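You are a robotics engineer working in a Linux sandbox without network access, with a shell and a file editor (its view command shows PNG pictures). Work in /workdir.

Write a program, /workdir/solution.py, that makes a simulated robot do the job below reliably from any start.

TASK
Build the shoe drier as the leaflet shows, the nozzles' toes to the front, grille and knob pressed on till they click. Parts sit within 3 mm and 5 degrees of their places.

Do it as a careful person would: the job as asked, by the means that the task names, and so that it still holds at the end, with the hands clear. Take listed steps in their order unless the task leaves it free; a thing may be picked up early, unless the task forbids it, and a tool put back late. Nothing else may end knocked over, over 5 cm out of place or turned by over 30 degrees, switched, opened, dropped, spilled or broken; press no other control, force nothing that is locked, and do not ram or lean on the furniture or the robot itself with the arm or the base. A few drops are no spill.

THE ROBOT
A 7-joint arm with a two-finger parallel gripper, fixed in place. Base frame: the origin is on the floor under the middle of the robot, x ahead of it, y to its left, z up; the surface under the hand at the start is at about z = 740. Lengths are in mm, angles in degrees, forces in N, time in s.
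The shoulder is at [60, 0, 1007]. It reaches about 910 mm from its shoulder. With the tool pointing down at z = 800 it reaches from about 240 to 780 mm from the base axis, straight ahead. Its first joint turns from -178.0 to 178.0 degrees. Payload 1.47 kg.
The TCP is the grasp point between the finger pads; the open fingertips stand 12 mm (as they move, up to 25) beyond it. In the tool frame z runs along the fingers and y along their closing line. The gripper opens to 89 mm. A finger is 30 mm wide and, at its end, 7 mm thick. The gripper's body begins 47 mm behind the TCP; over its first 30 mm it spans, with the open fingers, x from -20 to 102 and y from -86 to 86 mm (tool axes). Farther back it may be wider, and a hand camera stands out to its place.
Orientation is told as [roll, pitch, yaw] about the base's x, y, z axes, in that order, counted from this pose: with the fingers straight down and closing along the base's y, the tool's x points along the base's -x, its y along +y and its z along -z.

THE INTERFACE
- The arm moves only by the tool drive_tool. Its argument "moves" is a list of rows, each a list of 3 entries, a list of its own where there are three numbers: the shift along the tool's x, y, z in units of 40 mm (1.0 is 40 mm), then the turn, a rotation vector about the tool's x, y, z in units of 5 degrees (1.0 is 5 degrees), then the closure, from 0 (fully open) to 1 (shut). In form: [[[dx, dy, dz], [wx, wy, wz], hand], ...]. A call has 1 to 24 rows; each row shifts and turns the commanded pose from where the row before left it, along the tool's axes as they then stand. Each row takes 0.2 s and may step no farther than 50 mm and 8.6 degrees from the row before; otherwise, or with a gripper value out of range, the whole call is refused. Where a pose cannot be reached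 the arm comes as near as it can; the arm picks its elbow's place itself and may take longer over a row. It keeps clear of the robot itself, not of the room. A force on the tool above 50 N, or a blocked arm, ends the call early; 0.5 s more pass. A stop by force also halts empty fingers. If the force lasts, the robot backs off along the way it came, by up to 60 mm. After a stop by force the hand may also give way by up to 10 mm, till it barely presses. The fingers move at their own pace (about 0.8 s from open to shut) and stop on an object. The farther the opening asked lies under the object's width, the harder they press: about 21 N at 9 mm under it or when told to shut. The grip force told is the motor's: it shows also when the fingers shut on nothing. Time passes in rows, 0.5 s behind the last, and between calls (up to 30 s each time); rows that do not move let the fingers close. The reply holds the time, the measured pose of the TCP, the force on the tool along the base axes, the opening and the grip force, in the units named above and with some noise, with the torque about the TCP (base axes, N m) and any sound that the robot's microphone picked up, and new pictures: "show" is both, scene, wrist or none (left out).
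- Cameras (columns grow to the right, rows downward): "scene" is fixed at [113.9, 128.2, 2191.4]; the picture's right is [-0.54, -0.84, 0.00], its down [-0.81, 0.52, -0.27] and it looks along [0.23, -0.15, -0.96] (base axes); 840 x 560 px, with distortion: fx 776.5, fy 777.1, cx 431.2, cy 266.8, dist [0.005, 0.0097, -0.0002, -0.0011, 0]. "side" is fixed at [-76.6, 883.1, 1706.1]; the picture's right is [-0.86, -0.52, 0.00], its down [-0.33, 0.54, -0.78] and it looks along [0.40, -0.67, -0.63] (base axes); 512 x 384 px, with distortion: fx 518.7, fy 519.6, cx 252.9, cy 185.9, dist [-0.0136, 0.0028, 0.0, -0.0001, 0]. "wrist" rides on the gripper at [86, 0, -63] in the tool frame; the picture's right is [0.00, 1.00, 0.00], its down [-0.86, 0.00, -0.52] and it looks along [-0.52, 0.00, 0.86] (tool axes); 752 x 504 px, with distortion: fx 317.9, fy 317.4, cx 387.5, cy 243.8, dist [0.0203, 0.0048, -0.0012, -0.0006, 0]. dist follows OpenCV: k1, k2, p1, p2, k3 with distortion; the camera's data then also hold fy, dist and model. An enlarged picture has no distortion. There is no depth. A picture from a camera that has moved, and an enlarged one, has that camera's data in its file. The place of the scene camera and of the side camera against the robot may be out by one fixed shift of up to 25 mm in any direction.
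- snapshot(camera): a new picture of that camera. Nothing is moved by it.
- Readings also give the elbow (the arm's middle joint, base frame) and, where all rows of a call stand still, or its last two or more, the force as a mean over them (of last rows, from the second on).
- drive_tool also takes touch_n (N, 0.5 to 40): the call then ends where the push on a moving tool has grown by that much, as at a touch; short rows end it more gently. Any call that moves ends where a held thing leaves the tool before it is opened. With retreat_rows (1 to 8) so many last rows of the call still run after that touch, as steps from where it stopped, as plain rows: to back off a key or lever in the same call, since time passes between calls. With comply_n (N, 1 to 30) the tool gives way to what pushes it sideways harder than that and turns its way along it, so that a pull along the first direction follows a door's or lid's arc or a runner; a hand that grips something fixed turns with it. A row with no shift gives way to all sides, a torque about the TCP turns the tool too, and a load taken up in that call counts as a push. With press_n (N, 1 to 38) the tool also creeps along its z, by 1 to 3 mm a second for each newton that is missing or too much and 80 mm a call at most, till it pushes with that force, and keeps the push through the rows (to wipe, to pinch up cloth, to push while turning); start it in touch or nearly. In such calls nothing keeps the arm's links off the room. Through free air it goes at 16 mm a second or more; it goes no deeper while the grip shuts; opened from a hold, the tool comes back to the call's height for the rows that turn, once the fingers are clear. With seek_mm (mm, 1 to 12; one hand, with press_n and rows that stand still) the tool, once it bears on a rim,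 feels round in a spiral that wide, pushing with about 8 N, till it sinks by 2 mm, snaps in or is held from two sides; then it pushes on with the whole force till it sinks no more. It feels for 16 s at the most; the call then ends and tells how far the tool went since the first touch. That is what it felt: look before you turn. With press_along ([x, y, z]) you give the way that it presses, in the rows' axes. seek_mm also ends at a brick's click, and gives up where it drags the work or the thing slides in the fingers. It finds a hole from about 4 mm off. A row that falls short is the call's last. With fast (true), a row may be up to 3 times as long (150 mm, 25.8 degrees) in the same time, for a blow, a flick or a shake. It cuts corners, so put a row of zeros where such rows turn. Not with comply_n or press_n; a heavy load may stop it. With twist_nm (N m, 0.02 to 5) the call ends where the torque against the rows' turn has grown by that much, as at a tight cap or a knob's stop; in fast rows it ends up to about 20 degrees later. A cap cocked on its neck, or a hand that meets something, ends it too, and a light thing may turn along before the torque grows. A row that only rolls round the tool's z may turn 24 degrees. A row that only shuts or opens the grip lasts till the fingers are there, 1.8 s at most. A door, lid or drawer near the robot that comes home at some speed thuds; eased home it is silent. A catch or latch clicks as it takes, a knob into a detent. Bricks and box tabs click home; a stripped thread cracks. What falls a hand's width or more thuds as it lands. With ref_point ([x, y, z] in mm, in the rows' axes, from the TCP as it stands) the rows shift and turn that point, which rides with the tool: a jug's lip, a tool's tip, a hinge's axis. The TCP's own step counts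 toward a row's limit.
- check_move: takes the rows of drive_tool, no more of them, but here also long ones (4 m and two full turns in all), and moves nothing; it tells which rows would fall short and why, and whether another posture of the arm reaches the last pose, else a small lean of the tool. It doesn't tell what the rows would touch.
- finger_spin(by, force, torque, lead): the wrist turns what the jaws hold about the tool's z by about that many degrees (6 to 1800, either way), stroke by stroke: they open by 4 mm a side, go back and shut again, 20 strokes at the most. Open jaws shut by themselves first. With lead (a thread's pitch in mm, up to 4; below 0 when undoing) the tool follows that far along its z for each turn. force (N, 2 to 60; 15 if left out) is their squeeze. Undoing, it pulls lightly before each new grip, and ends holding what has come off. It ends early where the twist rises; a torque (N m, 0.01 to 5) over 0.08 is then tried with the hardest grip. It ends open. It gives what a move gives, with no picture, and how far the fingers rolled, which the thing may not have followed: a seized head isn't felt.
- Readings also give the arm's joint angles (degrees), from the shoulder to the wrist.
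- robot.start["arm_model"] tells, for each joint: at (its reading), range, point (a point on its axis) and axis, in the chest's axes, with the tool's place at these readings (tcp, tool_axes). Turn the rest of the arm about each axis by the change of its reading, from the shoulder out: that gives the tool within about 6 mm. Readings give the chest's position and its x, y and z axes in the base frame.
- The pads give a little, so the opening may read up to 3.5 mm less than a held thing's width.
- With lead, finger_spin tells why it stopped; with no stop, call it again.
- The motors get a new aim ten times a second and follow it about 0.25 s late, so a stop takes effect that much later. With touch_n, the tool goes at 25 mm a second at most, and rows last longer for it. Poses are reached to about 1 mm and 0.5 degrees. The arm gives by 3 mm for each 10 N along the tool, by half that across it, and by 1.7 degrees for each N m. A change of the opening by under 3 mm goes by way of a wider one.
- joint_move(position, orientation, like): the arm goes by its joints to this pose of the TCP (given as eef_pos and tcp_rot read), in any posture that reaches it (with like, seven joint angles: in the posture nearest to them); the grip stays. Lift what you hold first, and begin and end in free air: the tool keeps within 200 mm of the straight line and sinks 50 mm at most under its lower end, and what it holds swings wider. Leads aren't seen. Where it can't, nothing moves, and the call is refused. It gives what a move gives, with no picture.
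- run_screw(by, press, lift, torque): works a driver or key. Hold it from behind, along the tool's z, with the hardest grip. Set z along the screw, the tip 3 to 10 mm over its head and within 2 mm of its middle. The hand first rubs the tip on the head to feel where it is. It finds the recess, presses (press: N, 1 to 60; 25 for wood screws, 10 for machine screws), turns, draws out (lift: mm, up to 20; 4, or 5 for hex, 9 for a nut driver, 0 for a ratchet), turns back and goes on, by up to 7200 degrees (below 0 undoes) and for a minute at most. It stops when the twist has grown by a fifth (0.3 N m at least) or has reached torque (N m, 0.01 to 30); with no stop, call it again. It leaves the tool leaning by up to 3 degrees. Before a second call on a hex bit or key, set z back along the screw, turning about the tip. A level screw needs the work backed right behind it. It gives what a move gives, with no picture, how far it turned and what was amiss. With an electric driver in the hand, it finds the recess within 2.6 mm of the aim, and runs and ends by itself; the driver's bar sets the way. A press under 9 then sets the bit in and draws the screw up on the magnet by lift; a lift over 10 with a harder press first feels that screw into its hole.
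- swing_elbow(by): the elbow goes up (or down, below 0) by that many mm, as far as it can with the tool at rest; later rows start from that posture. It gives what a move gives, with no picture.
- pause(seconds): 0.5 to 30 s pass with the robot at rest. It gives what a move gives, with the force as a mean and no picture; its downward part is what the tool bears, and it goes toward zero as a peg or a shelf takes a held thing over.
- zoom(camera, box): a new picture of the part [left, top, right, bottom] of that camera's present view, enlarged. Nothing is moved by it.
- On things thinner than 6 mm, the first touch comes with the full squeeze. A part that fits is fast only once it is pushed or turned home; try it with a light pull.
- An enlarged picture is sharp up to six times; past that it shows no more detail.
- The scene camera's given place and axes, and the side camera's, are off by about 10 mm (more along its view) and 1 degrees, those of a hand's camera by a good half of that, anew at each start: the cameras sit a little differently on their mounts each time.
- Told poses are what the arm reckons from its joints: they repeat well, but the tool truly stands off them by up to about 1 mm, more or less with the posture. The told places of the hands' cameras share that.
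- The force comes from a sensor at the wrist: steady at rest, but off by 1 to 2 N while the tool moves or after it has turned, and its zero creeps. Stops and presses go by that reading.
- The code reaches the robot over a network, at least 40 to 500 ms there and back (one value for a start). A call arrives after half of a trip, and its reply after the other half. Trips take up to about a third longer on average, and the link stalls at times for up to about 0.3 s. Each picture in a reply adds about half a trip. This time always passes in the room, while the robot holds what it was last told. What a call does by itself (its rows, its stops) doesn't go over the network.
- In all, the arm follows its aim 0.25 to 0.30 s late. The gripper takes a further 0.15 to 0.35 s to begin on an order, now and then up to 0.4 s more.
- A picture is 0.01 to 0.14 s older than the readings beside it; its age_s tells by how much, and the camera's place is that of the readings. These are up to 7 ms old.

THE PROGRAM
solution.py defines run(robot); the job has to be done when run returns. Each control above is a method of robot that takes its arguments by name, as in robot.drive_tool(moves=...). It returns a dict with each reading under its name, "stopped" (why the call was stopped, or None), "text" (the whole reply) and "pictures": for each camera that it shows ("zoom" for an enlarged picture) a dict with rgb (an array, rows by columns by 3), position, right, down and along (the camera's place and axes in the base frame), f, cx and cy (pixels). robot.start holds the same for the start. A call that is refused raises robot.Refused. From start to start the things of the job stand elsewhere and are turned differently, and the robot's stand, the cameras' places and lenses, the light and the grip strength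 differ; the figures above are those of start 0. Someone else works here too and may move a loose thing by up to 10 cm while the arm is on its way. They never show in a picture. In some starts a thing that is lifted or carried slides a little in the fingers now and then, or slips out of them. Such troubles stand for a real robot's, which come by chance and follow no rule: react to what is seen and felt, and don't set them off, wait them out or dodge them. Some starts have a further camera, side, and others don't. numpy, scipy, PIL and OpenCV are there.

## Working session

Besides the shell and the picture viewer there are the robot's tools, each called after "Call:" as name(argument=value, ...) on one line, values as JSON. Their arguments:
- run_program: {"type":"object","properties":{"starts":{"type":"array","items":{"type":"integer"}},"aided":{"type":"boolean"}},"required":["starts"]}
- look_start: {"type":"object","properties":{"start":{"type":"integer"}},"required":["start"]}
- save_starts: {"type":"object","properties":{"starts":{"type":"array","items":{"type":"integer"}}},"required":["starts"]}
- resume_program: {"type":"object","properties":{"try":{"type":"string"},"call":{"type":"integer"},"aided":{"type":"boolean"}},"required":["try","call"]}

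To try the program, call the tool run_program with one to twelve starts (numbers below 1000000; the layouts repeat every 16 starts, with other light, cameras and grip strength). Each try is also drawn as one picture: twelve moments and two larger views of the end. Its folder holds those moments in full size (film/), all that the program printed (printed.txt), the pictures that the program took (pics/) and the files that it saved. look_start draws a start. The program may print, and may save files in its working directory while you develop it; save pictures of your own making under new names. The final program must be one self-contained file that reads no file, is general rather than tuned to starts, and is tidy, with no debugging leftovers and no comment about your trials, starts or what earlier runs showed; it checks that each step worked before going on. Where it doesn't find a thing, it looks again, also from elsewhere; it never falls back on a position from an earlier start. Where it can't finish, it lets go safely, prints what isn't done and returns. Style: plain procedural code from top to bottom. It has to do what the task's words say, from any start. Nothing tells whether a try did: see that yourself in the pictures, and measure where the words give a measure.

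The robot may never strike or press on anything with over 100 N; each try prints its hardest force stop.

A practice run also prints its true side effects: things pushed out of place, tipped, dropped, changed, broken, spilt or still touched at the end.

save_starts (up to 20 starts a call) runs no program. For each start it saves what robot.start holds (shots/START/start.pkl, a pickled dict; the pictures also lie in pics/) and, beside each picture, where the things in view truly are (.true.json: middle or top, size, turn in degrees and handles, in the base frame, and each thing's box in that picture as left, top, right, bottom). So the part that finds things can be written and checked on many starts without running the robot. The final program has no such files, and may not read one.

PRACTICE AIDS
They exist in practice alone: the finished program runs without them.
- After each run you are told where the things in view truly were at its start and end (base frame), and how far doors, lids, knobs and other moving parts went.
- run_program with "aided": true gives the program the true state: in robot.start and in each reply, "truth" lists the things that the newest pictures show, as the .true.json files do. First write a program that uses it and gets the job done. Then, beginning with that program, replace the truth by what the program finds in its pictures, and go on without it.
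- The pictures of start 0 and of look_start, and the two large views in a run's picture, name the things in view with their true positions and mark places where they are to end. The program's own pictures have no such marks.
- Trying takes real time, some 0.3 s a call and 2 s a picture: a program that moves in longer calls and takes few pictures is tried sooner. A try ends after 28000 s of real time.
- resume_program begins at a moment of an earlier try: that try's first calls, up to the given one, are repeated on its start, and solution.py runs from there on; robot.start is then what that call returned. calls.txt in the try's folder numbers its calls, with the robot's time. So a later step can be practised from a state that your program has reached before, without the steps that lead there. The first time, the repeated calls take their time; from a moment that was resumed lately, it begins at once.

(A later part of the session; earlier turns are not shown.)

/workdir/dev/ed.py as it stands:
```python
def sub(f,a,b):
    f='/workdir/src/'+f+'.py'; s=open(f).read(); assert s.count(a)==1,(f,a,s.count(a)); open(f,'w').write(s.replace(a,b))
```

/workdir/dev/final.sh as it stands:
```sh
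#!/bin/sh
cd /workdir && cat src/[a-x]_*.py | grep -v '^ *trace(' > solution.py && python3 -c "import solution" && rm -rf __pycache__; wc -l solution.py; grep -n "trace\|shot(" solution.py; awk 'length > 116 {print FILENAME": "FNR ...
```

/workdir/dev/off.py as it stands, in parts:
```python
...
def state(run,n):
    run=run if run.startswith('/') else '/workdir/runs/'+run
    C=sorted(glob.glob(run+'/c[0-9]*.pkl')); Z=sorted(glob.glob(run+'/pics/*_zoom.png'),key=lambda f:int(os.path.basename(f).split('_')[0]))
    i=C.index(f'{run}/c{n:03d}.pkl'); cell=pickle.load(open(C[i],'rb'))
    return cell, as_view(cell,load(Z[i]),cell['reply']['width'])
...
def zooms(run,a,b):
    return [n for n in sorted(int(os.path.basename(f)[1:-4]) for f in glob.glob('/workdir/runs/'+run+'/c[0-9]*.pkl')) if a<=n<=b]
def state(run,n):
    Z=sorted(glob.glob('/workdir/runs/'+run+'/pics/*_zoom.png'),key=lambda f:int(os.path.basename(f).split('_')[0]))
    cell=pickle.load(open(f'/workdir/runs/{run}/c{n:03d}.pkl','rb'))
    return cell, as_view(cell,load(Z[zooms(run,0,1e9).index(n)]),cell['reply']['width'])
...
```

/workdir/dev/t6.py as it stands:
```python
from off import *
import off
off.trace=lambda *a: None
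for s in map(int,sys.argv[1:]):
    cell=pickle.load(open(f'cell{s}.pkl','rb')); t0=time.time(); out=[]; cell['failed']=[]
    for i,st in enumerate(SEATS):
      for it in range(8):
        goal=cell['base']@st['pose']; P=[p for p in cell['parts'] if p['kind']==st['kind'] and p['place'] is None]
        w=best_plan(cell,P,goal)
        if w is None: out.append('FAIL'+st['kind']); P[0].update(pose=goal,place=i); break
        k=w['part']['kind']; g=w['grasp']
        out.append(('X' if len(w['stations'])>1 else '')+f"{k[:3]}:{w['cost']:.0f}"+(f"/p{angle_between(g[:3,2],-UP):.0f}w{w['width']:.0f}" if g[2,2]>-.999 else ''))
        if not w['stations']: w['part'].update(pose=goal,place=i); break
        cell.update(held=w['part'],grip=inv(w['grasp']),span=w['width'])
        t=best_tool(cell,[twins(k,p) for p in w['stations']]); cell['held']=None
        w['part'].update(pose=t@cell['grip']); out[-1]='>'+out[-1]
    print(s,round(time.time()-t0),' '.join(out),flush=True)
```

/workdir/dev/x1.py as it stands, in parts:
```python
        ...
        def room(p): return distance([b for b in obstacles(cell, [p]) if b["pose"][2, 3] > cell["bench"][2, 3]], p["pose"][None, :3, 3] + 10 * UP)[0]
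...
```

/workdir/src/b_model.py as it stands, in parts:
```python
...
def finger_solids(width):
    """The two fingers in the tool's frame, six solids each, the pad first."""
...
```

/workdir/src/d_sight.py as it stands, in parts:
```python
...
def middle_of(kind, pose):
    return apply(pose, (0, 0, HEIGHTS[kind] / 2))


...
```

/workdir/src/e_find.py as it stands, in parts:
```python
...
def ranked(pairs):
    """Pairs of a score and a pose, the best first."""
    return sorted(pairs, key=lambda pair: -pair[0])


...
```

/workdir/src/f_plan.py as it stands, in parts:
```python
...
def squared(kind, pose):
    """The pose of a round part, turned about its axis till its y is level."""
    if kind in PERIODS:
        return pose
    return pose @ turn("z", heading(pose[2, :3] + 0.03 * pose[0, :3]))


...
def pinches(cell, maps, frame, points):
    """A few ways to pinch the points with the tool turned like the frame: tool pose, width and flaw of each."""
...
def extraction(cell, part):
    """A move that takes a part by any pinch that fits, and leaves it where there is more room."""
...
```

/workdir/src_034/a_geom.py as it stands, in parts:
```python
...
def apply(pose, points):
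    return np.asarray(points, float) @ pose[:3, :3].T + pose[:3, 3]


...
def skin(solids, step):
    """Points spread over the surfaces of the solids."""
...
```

```bash
cd /workdir/dev && grep -l "drops/" *.py; ls drops | wc -l; for f in $(ls -t $(grep -l "drops/" *.py) | head -2); do echo "## $f"; cat $f; done; tail -5 d2.txt
```

```text
t30.py
t31.py
t32.py
273
## t32.py
# chain of moves for the saved drops
import off
from off import *
off.trace=lambda *a: None
def chain(cell,part,goal):
    out=[]
    for k in range(7):
        w=best_plan(cell,[part],goal)
        if w is None: return out+['FAIL']
        out.append(('' if w['part'] is part else 'other:')+('X' if len(w['stations'])>1 else '')+f"{w['cost']:.0f}w{w['width']:.0f}")
        if not w['stations']: return out
        cell.update(held=w['part'],grip=inv(w['grasp']),span=w['width'])
        t=best_tool(cell,[twins(w['part']['kind'],p) for p in w['stations']]); cell['held']=None
        if t is None: out[-1]+='(notool)'; w['part']['pose']=w['stations'][-1]
        else: w['part']['pose']=t@cell['grip']
    return out+['LOOP']
if __name__=='__main__':
  for f in sorted(glob.glob('drops/*.pkl'))[int(sys.argv[2])::int(sys.argv[3])]:
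    cell,part,goal,ok=pickle.load(open(f,'rb'))
    if ok!=(sys.argv[1]=='ok'): continue
    t0=time.time(); print(f,part['kind'],apply(inv(cell['base']),middle_of(part['kind'],part['pose'])).round(),part['pose'][2,:3].round(1),' '.join(chain(cell,part,goal)),round(time.time()-t0),flush=True)
## t31.py
import off
from off import *
off.trace=lambda *a: None
MG=int(sys.argv[1]); SIZES={'t':(3,5,7,11),'n':(5,7,11,17)}[sys.argv[2]]; ROLLS=eval(sys.argv[3])
def sky(cell,but):
    src=open('/workdir/src/f_plan.py').read(); a=src.index('def skyline'); b=src.index('def efforts')
    d=dict(vars(off)); exec(src[a:b].replace('(5, 7, 11, 17)',str(SIZES)),d); return d['skyline'](cell,but)
def under(cell,heights,points):
    points=apply(inv(cell['base']),points)
    i,j=np.moveaxis(np.clip((points[...,:2]-EXTENT[0])/CELL+.5,0,np.array(heights.shape)-1).astype(int),-1,0)
    return points[...,2]-heights[i,j]
def pinches(cell,maps,kind,pose):
    points,found=apply(pose,skin(SHAPES[kind],1.2)),[]
    facing=heading(pose[:3,0] if abs(pose[2,2])>.9 else pose[:3,2])
    xz=grid(*[range(-64,64,2)]*2)
    for yaw,roll,pitch in itertools.product(range(0,360,10),ROLLS,(0,-20,20,-40,40)):
        frame=shift(*middle_of(kind,pose))@turn('z',facing+yaw)@POINTING_DOWN@turn('XY',(roll,pitch))
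        q=apply(inv(frame),points); sides=np.full((2,64,64),-99,np.float32)
        for side,sign in zip(sides,(1,-1)): np.maximum.at(side,tuple(np.int32(q[:,::2].T/2+32.5)),np.float32(sign*q[:,1]))
        left,right,both=[np.maximum.accumulate(cv2.dilate(s,np.ones((15,1))),1) for s in (*sides,sides.sum(0))]
        steep=np.maximum(*[cv2.morphologyEx(s,cv2.MORPH_GRADIENT,np.ones((3,3))) for s in (left,right)])
        flaw=steep+(left+right-both)+np.abs(xz[...,0])/30+np.abs(xz[...,1]-10)/30
        ok=(both>8)&(both<86)&(steep<2)&(left+right-both<1)&(xz[...,1]<q[:,2].min()+45)
        if not ok.any(): continue
        w=(left+right)[ok]; c=np.stack([xz[...,0],(left-right)/2,xz[...,1]],-1)[ok]; f=flaw[ok]
        P=np.array([c+np.stack([np.full(len(w),x),s*(np.minimum(w+m,89)/2+y),np.full(len(w),-z)],1) for x in(-15,0,15) for s in(-1,1) for m,y,z in((0,0,0),(MG,7,0),(MG,12,17),(MG,19,38),(MG,34,50))])
        free=under(cell,maps[0],apply(frame,P)).min(0)>1.2
        for i in np.flatnonzero(free)[np.argsort(f[free])][[0,-1] if free.any() else []]:
            found.append((frame@shift(*c[i]-fingertip(w[i])*UP),round(w[i]),f[i]))
    return found
off.MARGIN=MG
files=sorted(glob.glob('drops/*.pkl')); n=k=0
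def cases():
    cell=pickle.load(open('/workdir/runs/019_start63/c532.pkl','rb')); cell['held']=None
    part=[p for p in cell['parts'] if p['place'] is None and p['pose'][2,2]<.5][0]; yield '63',cell,part
    for f in files:
        cell,part,goal,ok=pickle.load(open(f,'rb'))
        if not ok: yield f,cell,part
for f,cell,part in cases():
    t0=time.time(); maps=sky(cell,[part]); found=pinches(cell,maps,part['kind'],part['pose']); t1=time.time(); r='FAIL'
    if found:
        T,W,F=map(np.array,zip(*found)); cost=efforts(cell,maps,T,W)+F
        if np.isfinite(cost).any(): i=cost.argmin(); r=f'{cost[i]:.1f} flaw {F[i]:.1f} w{W[i]} of {np.isfinite(cost).sum()}'; k+=1
    n+=1; print(f,part['kind'],apply(inv(cell['base']),middle_of(part['kind'],part['pose'])).round(),len(found),round(t1-t0,1),round(time.time()-t1,1),r,flush=True)
print(k,n)
019_start66 246 cartridge MARKED 36 0.82 1.0 [1.0, 1.0, 1.0]
019_start66 254 cartridge MARKED 24 0.63 1.0 [1.0, 1.0, 1.0]
019_start66 270 cartridge MARKED 25 0.86 1.0 [1.0, 1.0, 1.0]
019_start66 278 knob plain 31 0.93 1.0 [0.0, 0.0, 0.0]
019_start66 294 knob plain 31 0.92 1.0 [0.0, 0.0, 0.0]
```

```bash
cd /workdir/dev && python - <<'E'
from ed import sub
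sub('f_plan','def pinches(cell, maps, frame, points):','def pinches(cell, maps, frame, points, bite):')
sub('f_plan','''    slant = np.maximum(*[cv2.morphologyEx(side, cv2.MORPH_GRADIENT, np.ones((3, 3))) for side in (left, right)])
''','''    slant = np.maximum(*[cv2.morphologyEx(side, cv2.MORPH_GRADIENT, np.ones((3, 3))) for side in (left, right)])
    deep = np.abs(left + right - np.roll(left + right, bite // 2, axis=1)) < 6
''')
sub('f_plan','''    firm = (thickness > 12) & (thickness < 86) & (slant < 2)''','''    firm = deep & (thickness > 12) & (thickness < 86) & (slant < 2)''')
sub('f_plan','def extraction(cell, part):','def extraction(cell, part, bite):')
sub('f_plan','middle_of(kind, pose)), points)','middle_of(kind, pose)), points, bite)')
E
cat > w6.py <<'E'
from off import *
import off
off.trace=lambda *a:None
for run in ('040_start50','036_start7010','023_start82'):
    cell,_=state(run,zooms(run,68,80)[0]); cell['bench']=cell['base']; cell['failed']=[]
    p=[p for p in cell['parts'] if p['kind']=='filter'][0]
    for bite in (2,4,6,8):
        t=time.time(); w=extraction(cell,p,bite); r=''
        if np.isfinite(w['cost']):
            T=squared('filter',p['pose'])@w['grasp']; f=finger_solids(w['width'])
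            r=[round(apply(T,skin([b],3))[:,2].min()-p['pose'][2,3],1) for b in f[::6]],w['width']
        print(run,bite,w['cost'],r,round(time.time()-t))
E
python w6.py
```

```text
040_start50 2 3.1928058692654595 ([np.float64(15.5), np.float64(5.7)], np.float64(40.0)) 1
040_start50 4 3.367439111318717 ([np.float64(14.9), np.float64(4.9)], np.float64(41.0)) 1
040_start50 6 inf  1
040_start50 8 inf  1
036_start7010 2 3.1910988837299716 ([np.float64(15.5), np.float64(5.7)], np.float64(40.0)) 1
036_start7010 4 3.3657694483826224 ([np.float64(14.9), np.float64(4.9)], np.float64(41.0)) 1
036_start7010 6 inf  1
036_start7010 8 inf  1
023_start82 2 3.1893415685036532 ([np.float64(15.5), np.float64(5.7)], np.float64(40.0)) 1
023_start82 4 3.364000933593837 ([np.float64(14.9), np.float64(4.9)], np.float64(41.0)) 1
023_start82 6 inf  1
023_start82 8 inf  1
```

```bash
cd /workdir/dev && python - <<'E'
from ed import sub
sub('f_plan','''def extraction(cell, part, bite):
    """A move that takes a part by any pinch that fits, and leaves it where there is more room."""''','''def extraction(cell, part, place, bite):
    """A move that takes a part by any pinch that fits, and leaves it farther from a place, where there is room."""''')
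sub('f_plan','''                if norm(middle_of(kind, station) - middle_of(kind, pose)) > 50]''','''                if norm(middle_of(kind, station) - place) > norm(middle_of(kind, pose) - place) + 50]''')
sub('f_plan','''    near = [(-norm(other["pose"][:3, 3] - part["pose"][:3, 3]), other)
            for part in parts for other in cell["parts"] if other["place"] is None]
    ways = (extraction(cell, other) for nearness, other in ranked(near) if nearness > -140)
''','''    places = [middle_of(part["kind"], part["pose"]) for part in parts]
    near = [(-norm(middle_of(other["kind"], other["pose"]) - place), other, place)
            for place in places for other in cell["parts"] if other["place"] is None]
    # Moving a close neighbour away is safer than a pinch with the very tips.
    ways = (extraction(cell, other, place, bite) for bite, radius in ((6, 100), (2, 140))
            for nearness, other, place in ranked(near) if nearness > -radius)
''')
sub('f_plan','''"""A few ways to pinch the points with the tool turned like the frame: tool pose, width and flaw of each."""''','''"""A few pinches of the points, at least `bite` deep and turned like the frame: pose, width and flaw of each."""''')
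sub('e_find','''def ranked(pairs):
    """Pairs of a score and a pose, the best first."""
    return sorted(pairs, key=lambda pair: -pair[0])''','''def ranked(entries):
    """Entries that begin with a score, the best first."""
    return sorted(entries, key=lambda entry: -entry[0])''')
E
sed -i "s/cell\['failed'\]=\[\]$/cell['failed']=[]; cell['bench']=cell['base']/" t6.py; sed -i "s/    if ok!=(sys.argv\[1\]=='ok'): continue/&\n    cell['bench']=cell['base']/" t32.py
(python t6.py 0 1 2 3 4 5 6 7 > a.txt & python t6.py 8 9 10 11 12 13 14 15 > b.txt; wait); cat a.txt b.txt | cut -c1-330
```

```text
0 16 fil:1 gri:4 car:0 car:0 kno:1 col:2 col:2 col:4/p12w54 col:4/p24w54 air:8/p55w36 air:0 air:0 air:0 ris:0 ris:1/p12w36 noz:0 noz:0 noz:0 noz:0
1 17 fil:2/p12w61 gri:3 car:0 car:0 kno:1 col:2 col:2/p12w54 col:4/p24w54 col:5/p12w54 air:0 air:0 air:0 air:1/p12w36 ris:0 ris:0 noz:0 noz:0 noz:0 noz:0
2 30 >Xair:1/p20w36 fil:6/p45w61 gri:4 car:0 car:2/p12w21 kno:1 col:1 col:1 col:4/p24w54 col:6/p35w54 air:0 air:0 air:0 air:0 ris:0 ris:0 noz:0 noz:0 noz:2/p12w36 >noz:23/p90w63 >noz:12/p49w75 noz:0
3 16 fil:1 gri:4/p12w76 car:0 car:1 kno:1 col:1 col:1 col:2 col:2/p12w54 air:0 air:0 air:0 air:0 ris:0 ris:6/p55w36 noz:0 noz:0 noz:0 noz:1
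4 16 fil:1 gri:3 car:0 car:0 kno:1 col:2 col:1 col:2/p12w54 col:2 air:0 air:0 air:7/p35w36 air:0 ris:0 ris:0 noz:0 noz:0 noz:0 noz:0
5 16 fil:2 gri:4 car:0 car:0 kno:1 col:2 col:1 col:2 col:3/p12w54 air:0 air:0 air:0 air:0 ris:0 ris:0 noz:0 noz:0 noz:0 noz:0
6 16 fil:1 gri:3 car:0 car:0 kno:1 col:1 col:1 col:2 col:2 air:0 air:0 air:0 air:1/p12w36 ris:0 ris:7/p55w36 noz:0 noz:0 noz:0 noz:2/p12w36
7 22 fil:1 gri:4 car:0 car:0 kno:1 col:1 col:2/p12w54 col:3/p12w54 col:5/p24w54 air:0 air:0 air:0 air:2/p24w36 ris:0 >ris:11/p125w36 ris:5/p55w36 noz:0 noz:0 noz:1/p12w36 noz:1
8 19 fil:2/p12w61 gri:3 car:0 car:0 kno:1 col:1 col:2 col:2 col:2/p12w54 air:0 air:0 air:0 air:0 ris:0 ris:0 noz:0 noz:0 noz:0 noz:0
9 18 fil:1 gri:4 car:0 car:0 kno:1 col:1 col:1 col:2 col:2 air:0 air:0 air:0 air:0 ris:0 ris:0 noz:0 noz:0 noz:0 noz:0
10 16 fil:1 gri:4 car:0 car:1 kno:1 col:1 col:1 col:2 col:2 air:0 air:0 air:0 air:1 ris:1/p12w36 ris:6/p55w36 noz:0 noz:0 noz:0 noz:0
11 16 fil:1/p12w39 gri:3 car:0 car:0 kno:1 col:1 col:1 col:2 col:2 air:5/p45w36 air:7/p55w36 air:0 air:0 ris:0 ris:0 noz:0 noz:0 noz:0 noz:1
12 22 fil:2 gri:3 car:0 car:0 kno:1 col:1 col:1 col:2 col:2 air:0 air:0 air:1/p12w36 air:1/p12w36 ris:0 >ris:12/p110w36 ris:5/p35w36 noz:0 noz:0 noz:0 noz:0
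13 16 fil:1 gri:3 car:0 car:1/p12w21 kno:1 col:1 col:1 col:2 col:4/p24w54 air:0 air:0 air:0 air:0 ris:0 ris:0 noz:0 noz:0 noz:0 noz:0
14 16 fil:1 gri:4 car:0 car:0 kno:1 col:1 col:2/p12w54 col:2/p12w54 col:3/p12w54 air:8/p125w36 air:0 air:0 air:0 ris:1/p12w36 ris:1/p12w36 noz:0 noz:0 noz:0 noz:0
15 17 fil:5/p24w39 gri:3 car:0 car:0 kno:1 col:1 col:1 col:2 col:7/p24w54 air:7/p35w36 air:0 air:0 air:0 ris:0 ris:0 noz:0 noz:0 noz:0 noz:0
```

```bash
cd /workdir/dev && (timeout 560 python t32.py no 0 2 > a.txt & timeout 560 python t32.py no 1 2 > b.txt; wait); cat a.txt b.txt | cut -c1-200
```

```text
drops/1_105.pkl collar [ -9. -80.  53.] [0. 0. 1.] X2w54 2w54 3
drops/1_13.pkl knob [-122.  -27.   15.] [-1. -0. -0.] X2w30 17w30 11w30 1w30 11
drops/1_24.pkl collar [  3. -81.  53.] [-0. -0. -1.] X3w54 1w54 3
drops/1_28.pkl nozzle [-133.   27.   18.] [ 0. -1.  0.] X4w52 15w75 0w36 5
drops/1_3.pkl collar [-11. -39.  72.] [-0.6  0.8  0. ] X1w54 11w54 6w54 7
drops/1_31.pkl riser [   7. -174.   18.] [-0.5  0.8 -0. ] X5w72 5w36 3
drops/1_35.pkl nozzle [ -37. -233.   34.] [-0.9  0.4  0.3] X1w36(notool) 26w36 13w75 0w36 22
drops/1_5.pkl collar [ -3. 102.  72.] [-0.5  0.8  0. ] X0w54 6w54 3
drops/1_53.pkl cartridge [-104. -112.   10.] [ 0.9 -0.5  0. ] X1w42 11w21 4w21 8
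drops/1_55.pkl collar [ -4. -75.  53.] [0. 0. 1.] X4w54 2w54 3
drops/1_66.pkl nozzle [-104. -109.   26.] [-0.7 -0.6  0.4] X5w27 21w36 14w75 0w36 14
drops/1_75.pkl air tube [132.  70.   8.] [-0.8  0.5  0. ] FAIL 3
drops/1_79.pkl air tube [139. 269.   8.] [-0.6  0.8 -0. ] X1w36 5w36 3
drops/1_9.pkl nozzle [-131. -108.   18.] [0. 1. 0.] X2w57 20w36 13w75 1w36 14
drops/1_91.pkl nozzle [-21. -74.  66.] [ 0.5 -0.1 -0.9] X7w36 23w36 15w75 1w36 13
drops/1_97.pkl riser [  1. -96.  63.] [-0.2  1.   0. ] X7w35 5w36 3
drops/1_99.pkl nozzle [-38.  13.  80.] [-0.6  0.8 -0. ] X2w25 15w75 1w36 14
drops/2_108.pkl air tube [ 7. 69. 68.] [-0.5 -0.9 -0.1] X6w35 5w36 3
drops/2_11.pkl cartridge [-110. -247.   10.] [ 0.1 -1.   0. ] X5w23 8w21 3
drops/2_119.pkl cartridge [-68.  71.  55.] [0.4 0.9 0. ] X3w42 9w21 3
drops/2_120.pkl air tube [-7. 17. 63.] [0. 1. 0.] X4w85 5w36 3
drops/2_139.pkl nozzle [  10. -238.   24.] [-0.6  0.7  0.3] X2w47(notool) 26w36 13w75 0w36 24
drops/2_140.pkl nozzle [ -0. -89.  63.] [ 0. -1.  0.] X7w14 14w75 0w36 4
drops/2_142.pkl nozzle [  10. -191.   18.] [0. 1. 0.] X1w36 18w36 12w75 0w36 14
drops/2_28.pkl air tube [134.  97.   8.] [ 0.9  0.4 -0. ] FAIL 3
drops/2_42.pkl nozzle [   2. -135.   63.] [0. 1. 0.] X5w76 13w75 0w36 5
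drops/2_44.pkl nozzle [-125. -234.   34.] [-0.7 -0.7  0.1] X1w36(notool) 27w36 22w36 12w75 0w36 32
drops/2_48.pkl air tube [ 2. 85. 63.] [ 0.2  1.  -0. ] X3w85 10w36 4w36 7
drops/2_5.pkl cartridge [-12.  36.  55.] [-0.6 -0.8 -0. ] X2w42 6w21 3
drops/2_60.pkl nozzle [ 0. 92. 63.] [0. 1. 0.] X7w15 19w36 12w75 1w36 13
drops/2_62.pkl nozzle [ -17. -184.   35.] [-0.8 -0.3  0.6] X3w38 1w36 3
drops/2_66.pkl air tube [123. 433.   8.] [-1.  -0.2 -0. ] X2w36 6w36 3
drops/2_71.pkl nozzle [ -11. -188.   18.] [0. 1. 0.] X2w30 18w36 12w75 0w36 14
drops/2_80.pkl cartridge [-117.  -36.   11.] [-0.7  0.7 -0. ] X2w42 8w21 3
drops/2_84.pkl cartridge [ -0. 110.  55.] [ 0.9  0.4 -0. ] X2w21 11w21 5w21 8
drops/2_88.pkl nozzle [27. 61. 75.] [-0.  -0.8  0.6] X4w47(notool) 24w36 14w75 0w36 14
drops/1_100.pkl nozzle [ -30. -179.   18.] [ 0. -1.  0.] X3w26 15w75 0w36 5
drops/1_11.pkl nozzle [ -7. -95.  72.] [-0.8  0.5  0.4] other:X0w38 FAIL 9
drops/1_30.pkl nozzle [ 115. -135.   33.] [ 0. -0.  1.] X5w38 5w75 2
drops/1_43.pkl nozzle [ -83. -152.   63.] [-0.5 -0.8 -0.2] X3w38(notool) 22w36 12w75 1w36 21
drops/1_45.pkl nozzle [ 15. 201.  18.] [ 0. -1.  0.] X2w64 13w75 0w36 14
drops/1_65.pkl nozzle [ 58. -61.  67.] [ 0.5  0.3 -0.8] X3w34 22w36 12w75 1w36 14
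drops/1_67.pkl nozzle [-105. -198.   18.] [0. 1. 0.] X2w64 20w25 12w75 1w36 23
drops/1_70.pkl grille [-133.   88.   12.] [-0. -0.  1.] X1w76 6w76 2
drops/1_81.pkl nozzle [-14. -17.  63.] [ 0. -1.  0.] X5w56 15w75 0w36 4
drops/1_89.pkl air tube [-16.  80.  73.] [-0.   1.   0.2] X2w36 7w36 3
drops/1_90.pkl nozzle [ -34. -274.   18.] [ 0. -1.  0.] X1w36 20w36 13w75 0w36 14
drops/2_103.pkl riser [-7. 84. 67.] [-0.  -1.   0.2] X5w36 5w36 3
drops/2_109.pkl cartridge [-123.  -64.   10.] [-0.6 -0.8  0. ] X1w42 9w21 3
drops/2_110.pkl nozzle [-112. -141.   22.] [-0.4 -0.9  0.2] X4w47(notool) 27w36 22w36 12w75 0w36 24
drops/2_12.pkl collar [ 4. 65. 53.] [ 0. -0. -1.] X3w54 1w54 4
drops/2_141.pkl nozzle [  -2. -122.   65.] [-0.2  1.   0.1] X7w19(notool) 26w36 13w75 0w36 14
drops/2_143.pkl nozzle [ -8. -70.  63.] [ 0.2 -1.  -0. ] X7w36 18w36 12w75 0w36 14
drops/2_21.pkl nozzle [ -2. -80.  63.] [ 0. -1.  0.] FAIL 4
drops/2_47.pkl riser [ 144. -129.    8.] [ 0.6 -0.8  0. ] X7w69 10w36 5w36 10
drops/2_69.pkl air tube [133.  28.   8.] [1.  0.2 0. ] X2w85 5w36 3
drops/2_90.pkl nozzle [ 17. -58.  66.] [ 0.5 -0.1 -0.9] X2w30 22w36 13w75 1w36 14
drops/2_96.pkl air tube [135. -33.   8.] [ 0.9 -0.4 -0. ] X3w85 5w36 3
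drops/2_98.pkl air tube [-115.   66.   18.] [ 0.8 -0.6  0. ] X7w35 5w36 3
```

```bash
cd /workdir && sh dev/final.sh; python dev/lint.py; diff <(cat dev/final_034.py) solution.py | grep '^[<>]' | grep -n "bite\|deep\|places\|near"
```

```text
1768 solution.py
unused top: ['run']
no doc: ['circle', 'line']
86:> def pinches(cell, maps, frame, points, bite):
87:>     """A few pinches of the points, at least `bite` deep and turned like the frame: pose, width and flaw of each."""
88:>     deep = np.abs(left + right - np.roll(left + right, bite // 2, axis=1)) < 6
90:>     firm = deep & (thickness > 12) & (thickness < 86) & (slant < 2) & (skew < 1) & (z < points[:, 2].min() + 45)
93:> def extraction(cell, part, place, bite):
97:>         holds += pinches(cell, maps, moved_to(frame, middle_of(kind, pose)), points, bite)
103:<     near = [(-norm(other["pose"][:3, 3] - part["pose"][:3, 3]), other)
105:<     ways = (extraction(cell, other) for nearness, other in ranked(near) if nearness > -140)
106:>     places = [middle_of(part["kind"], part["pose"]) for part in parts]
107:>     near = [(-norm(middle_of(other["kind"], other["pose"]) - place), other, place)
108:>             for place in places for other in cell["parts"] if other["place"] is None]
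110:>     ways = (extraction(cell, other, place, bite) for bite, radius in ((6, 100), (2, 140))
111:>             for nearness, other, place in ranked(near) if nearness > -radius)
```

```bash
cd /workdir/dev && python - <<'E'
from ed import sub
sub('f_plan','''    slant = np.maximum(*[cv2''','''    # A pinch is firm where the sides don't slant, face each other, and would still be held if the tips drew back.
    slant = np.maximum(*[cv2''')
E
cd .. && sh dev/final.sh && cp solution.py dev/final_041.py && rm -rf src_041 && cp -r src src_041 && md5sum solution.py
```

```text
1769 solution.py
8e1ca45b9a2c03e899dd85a27d935ecd  solution.py
```

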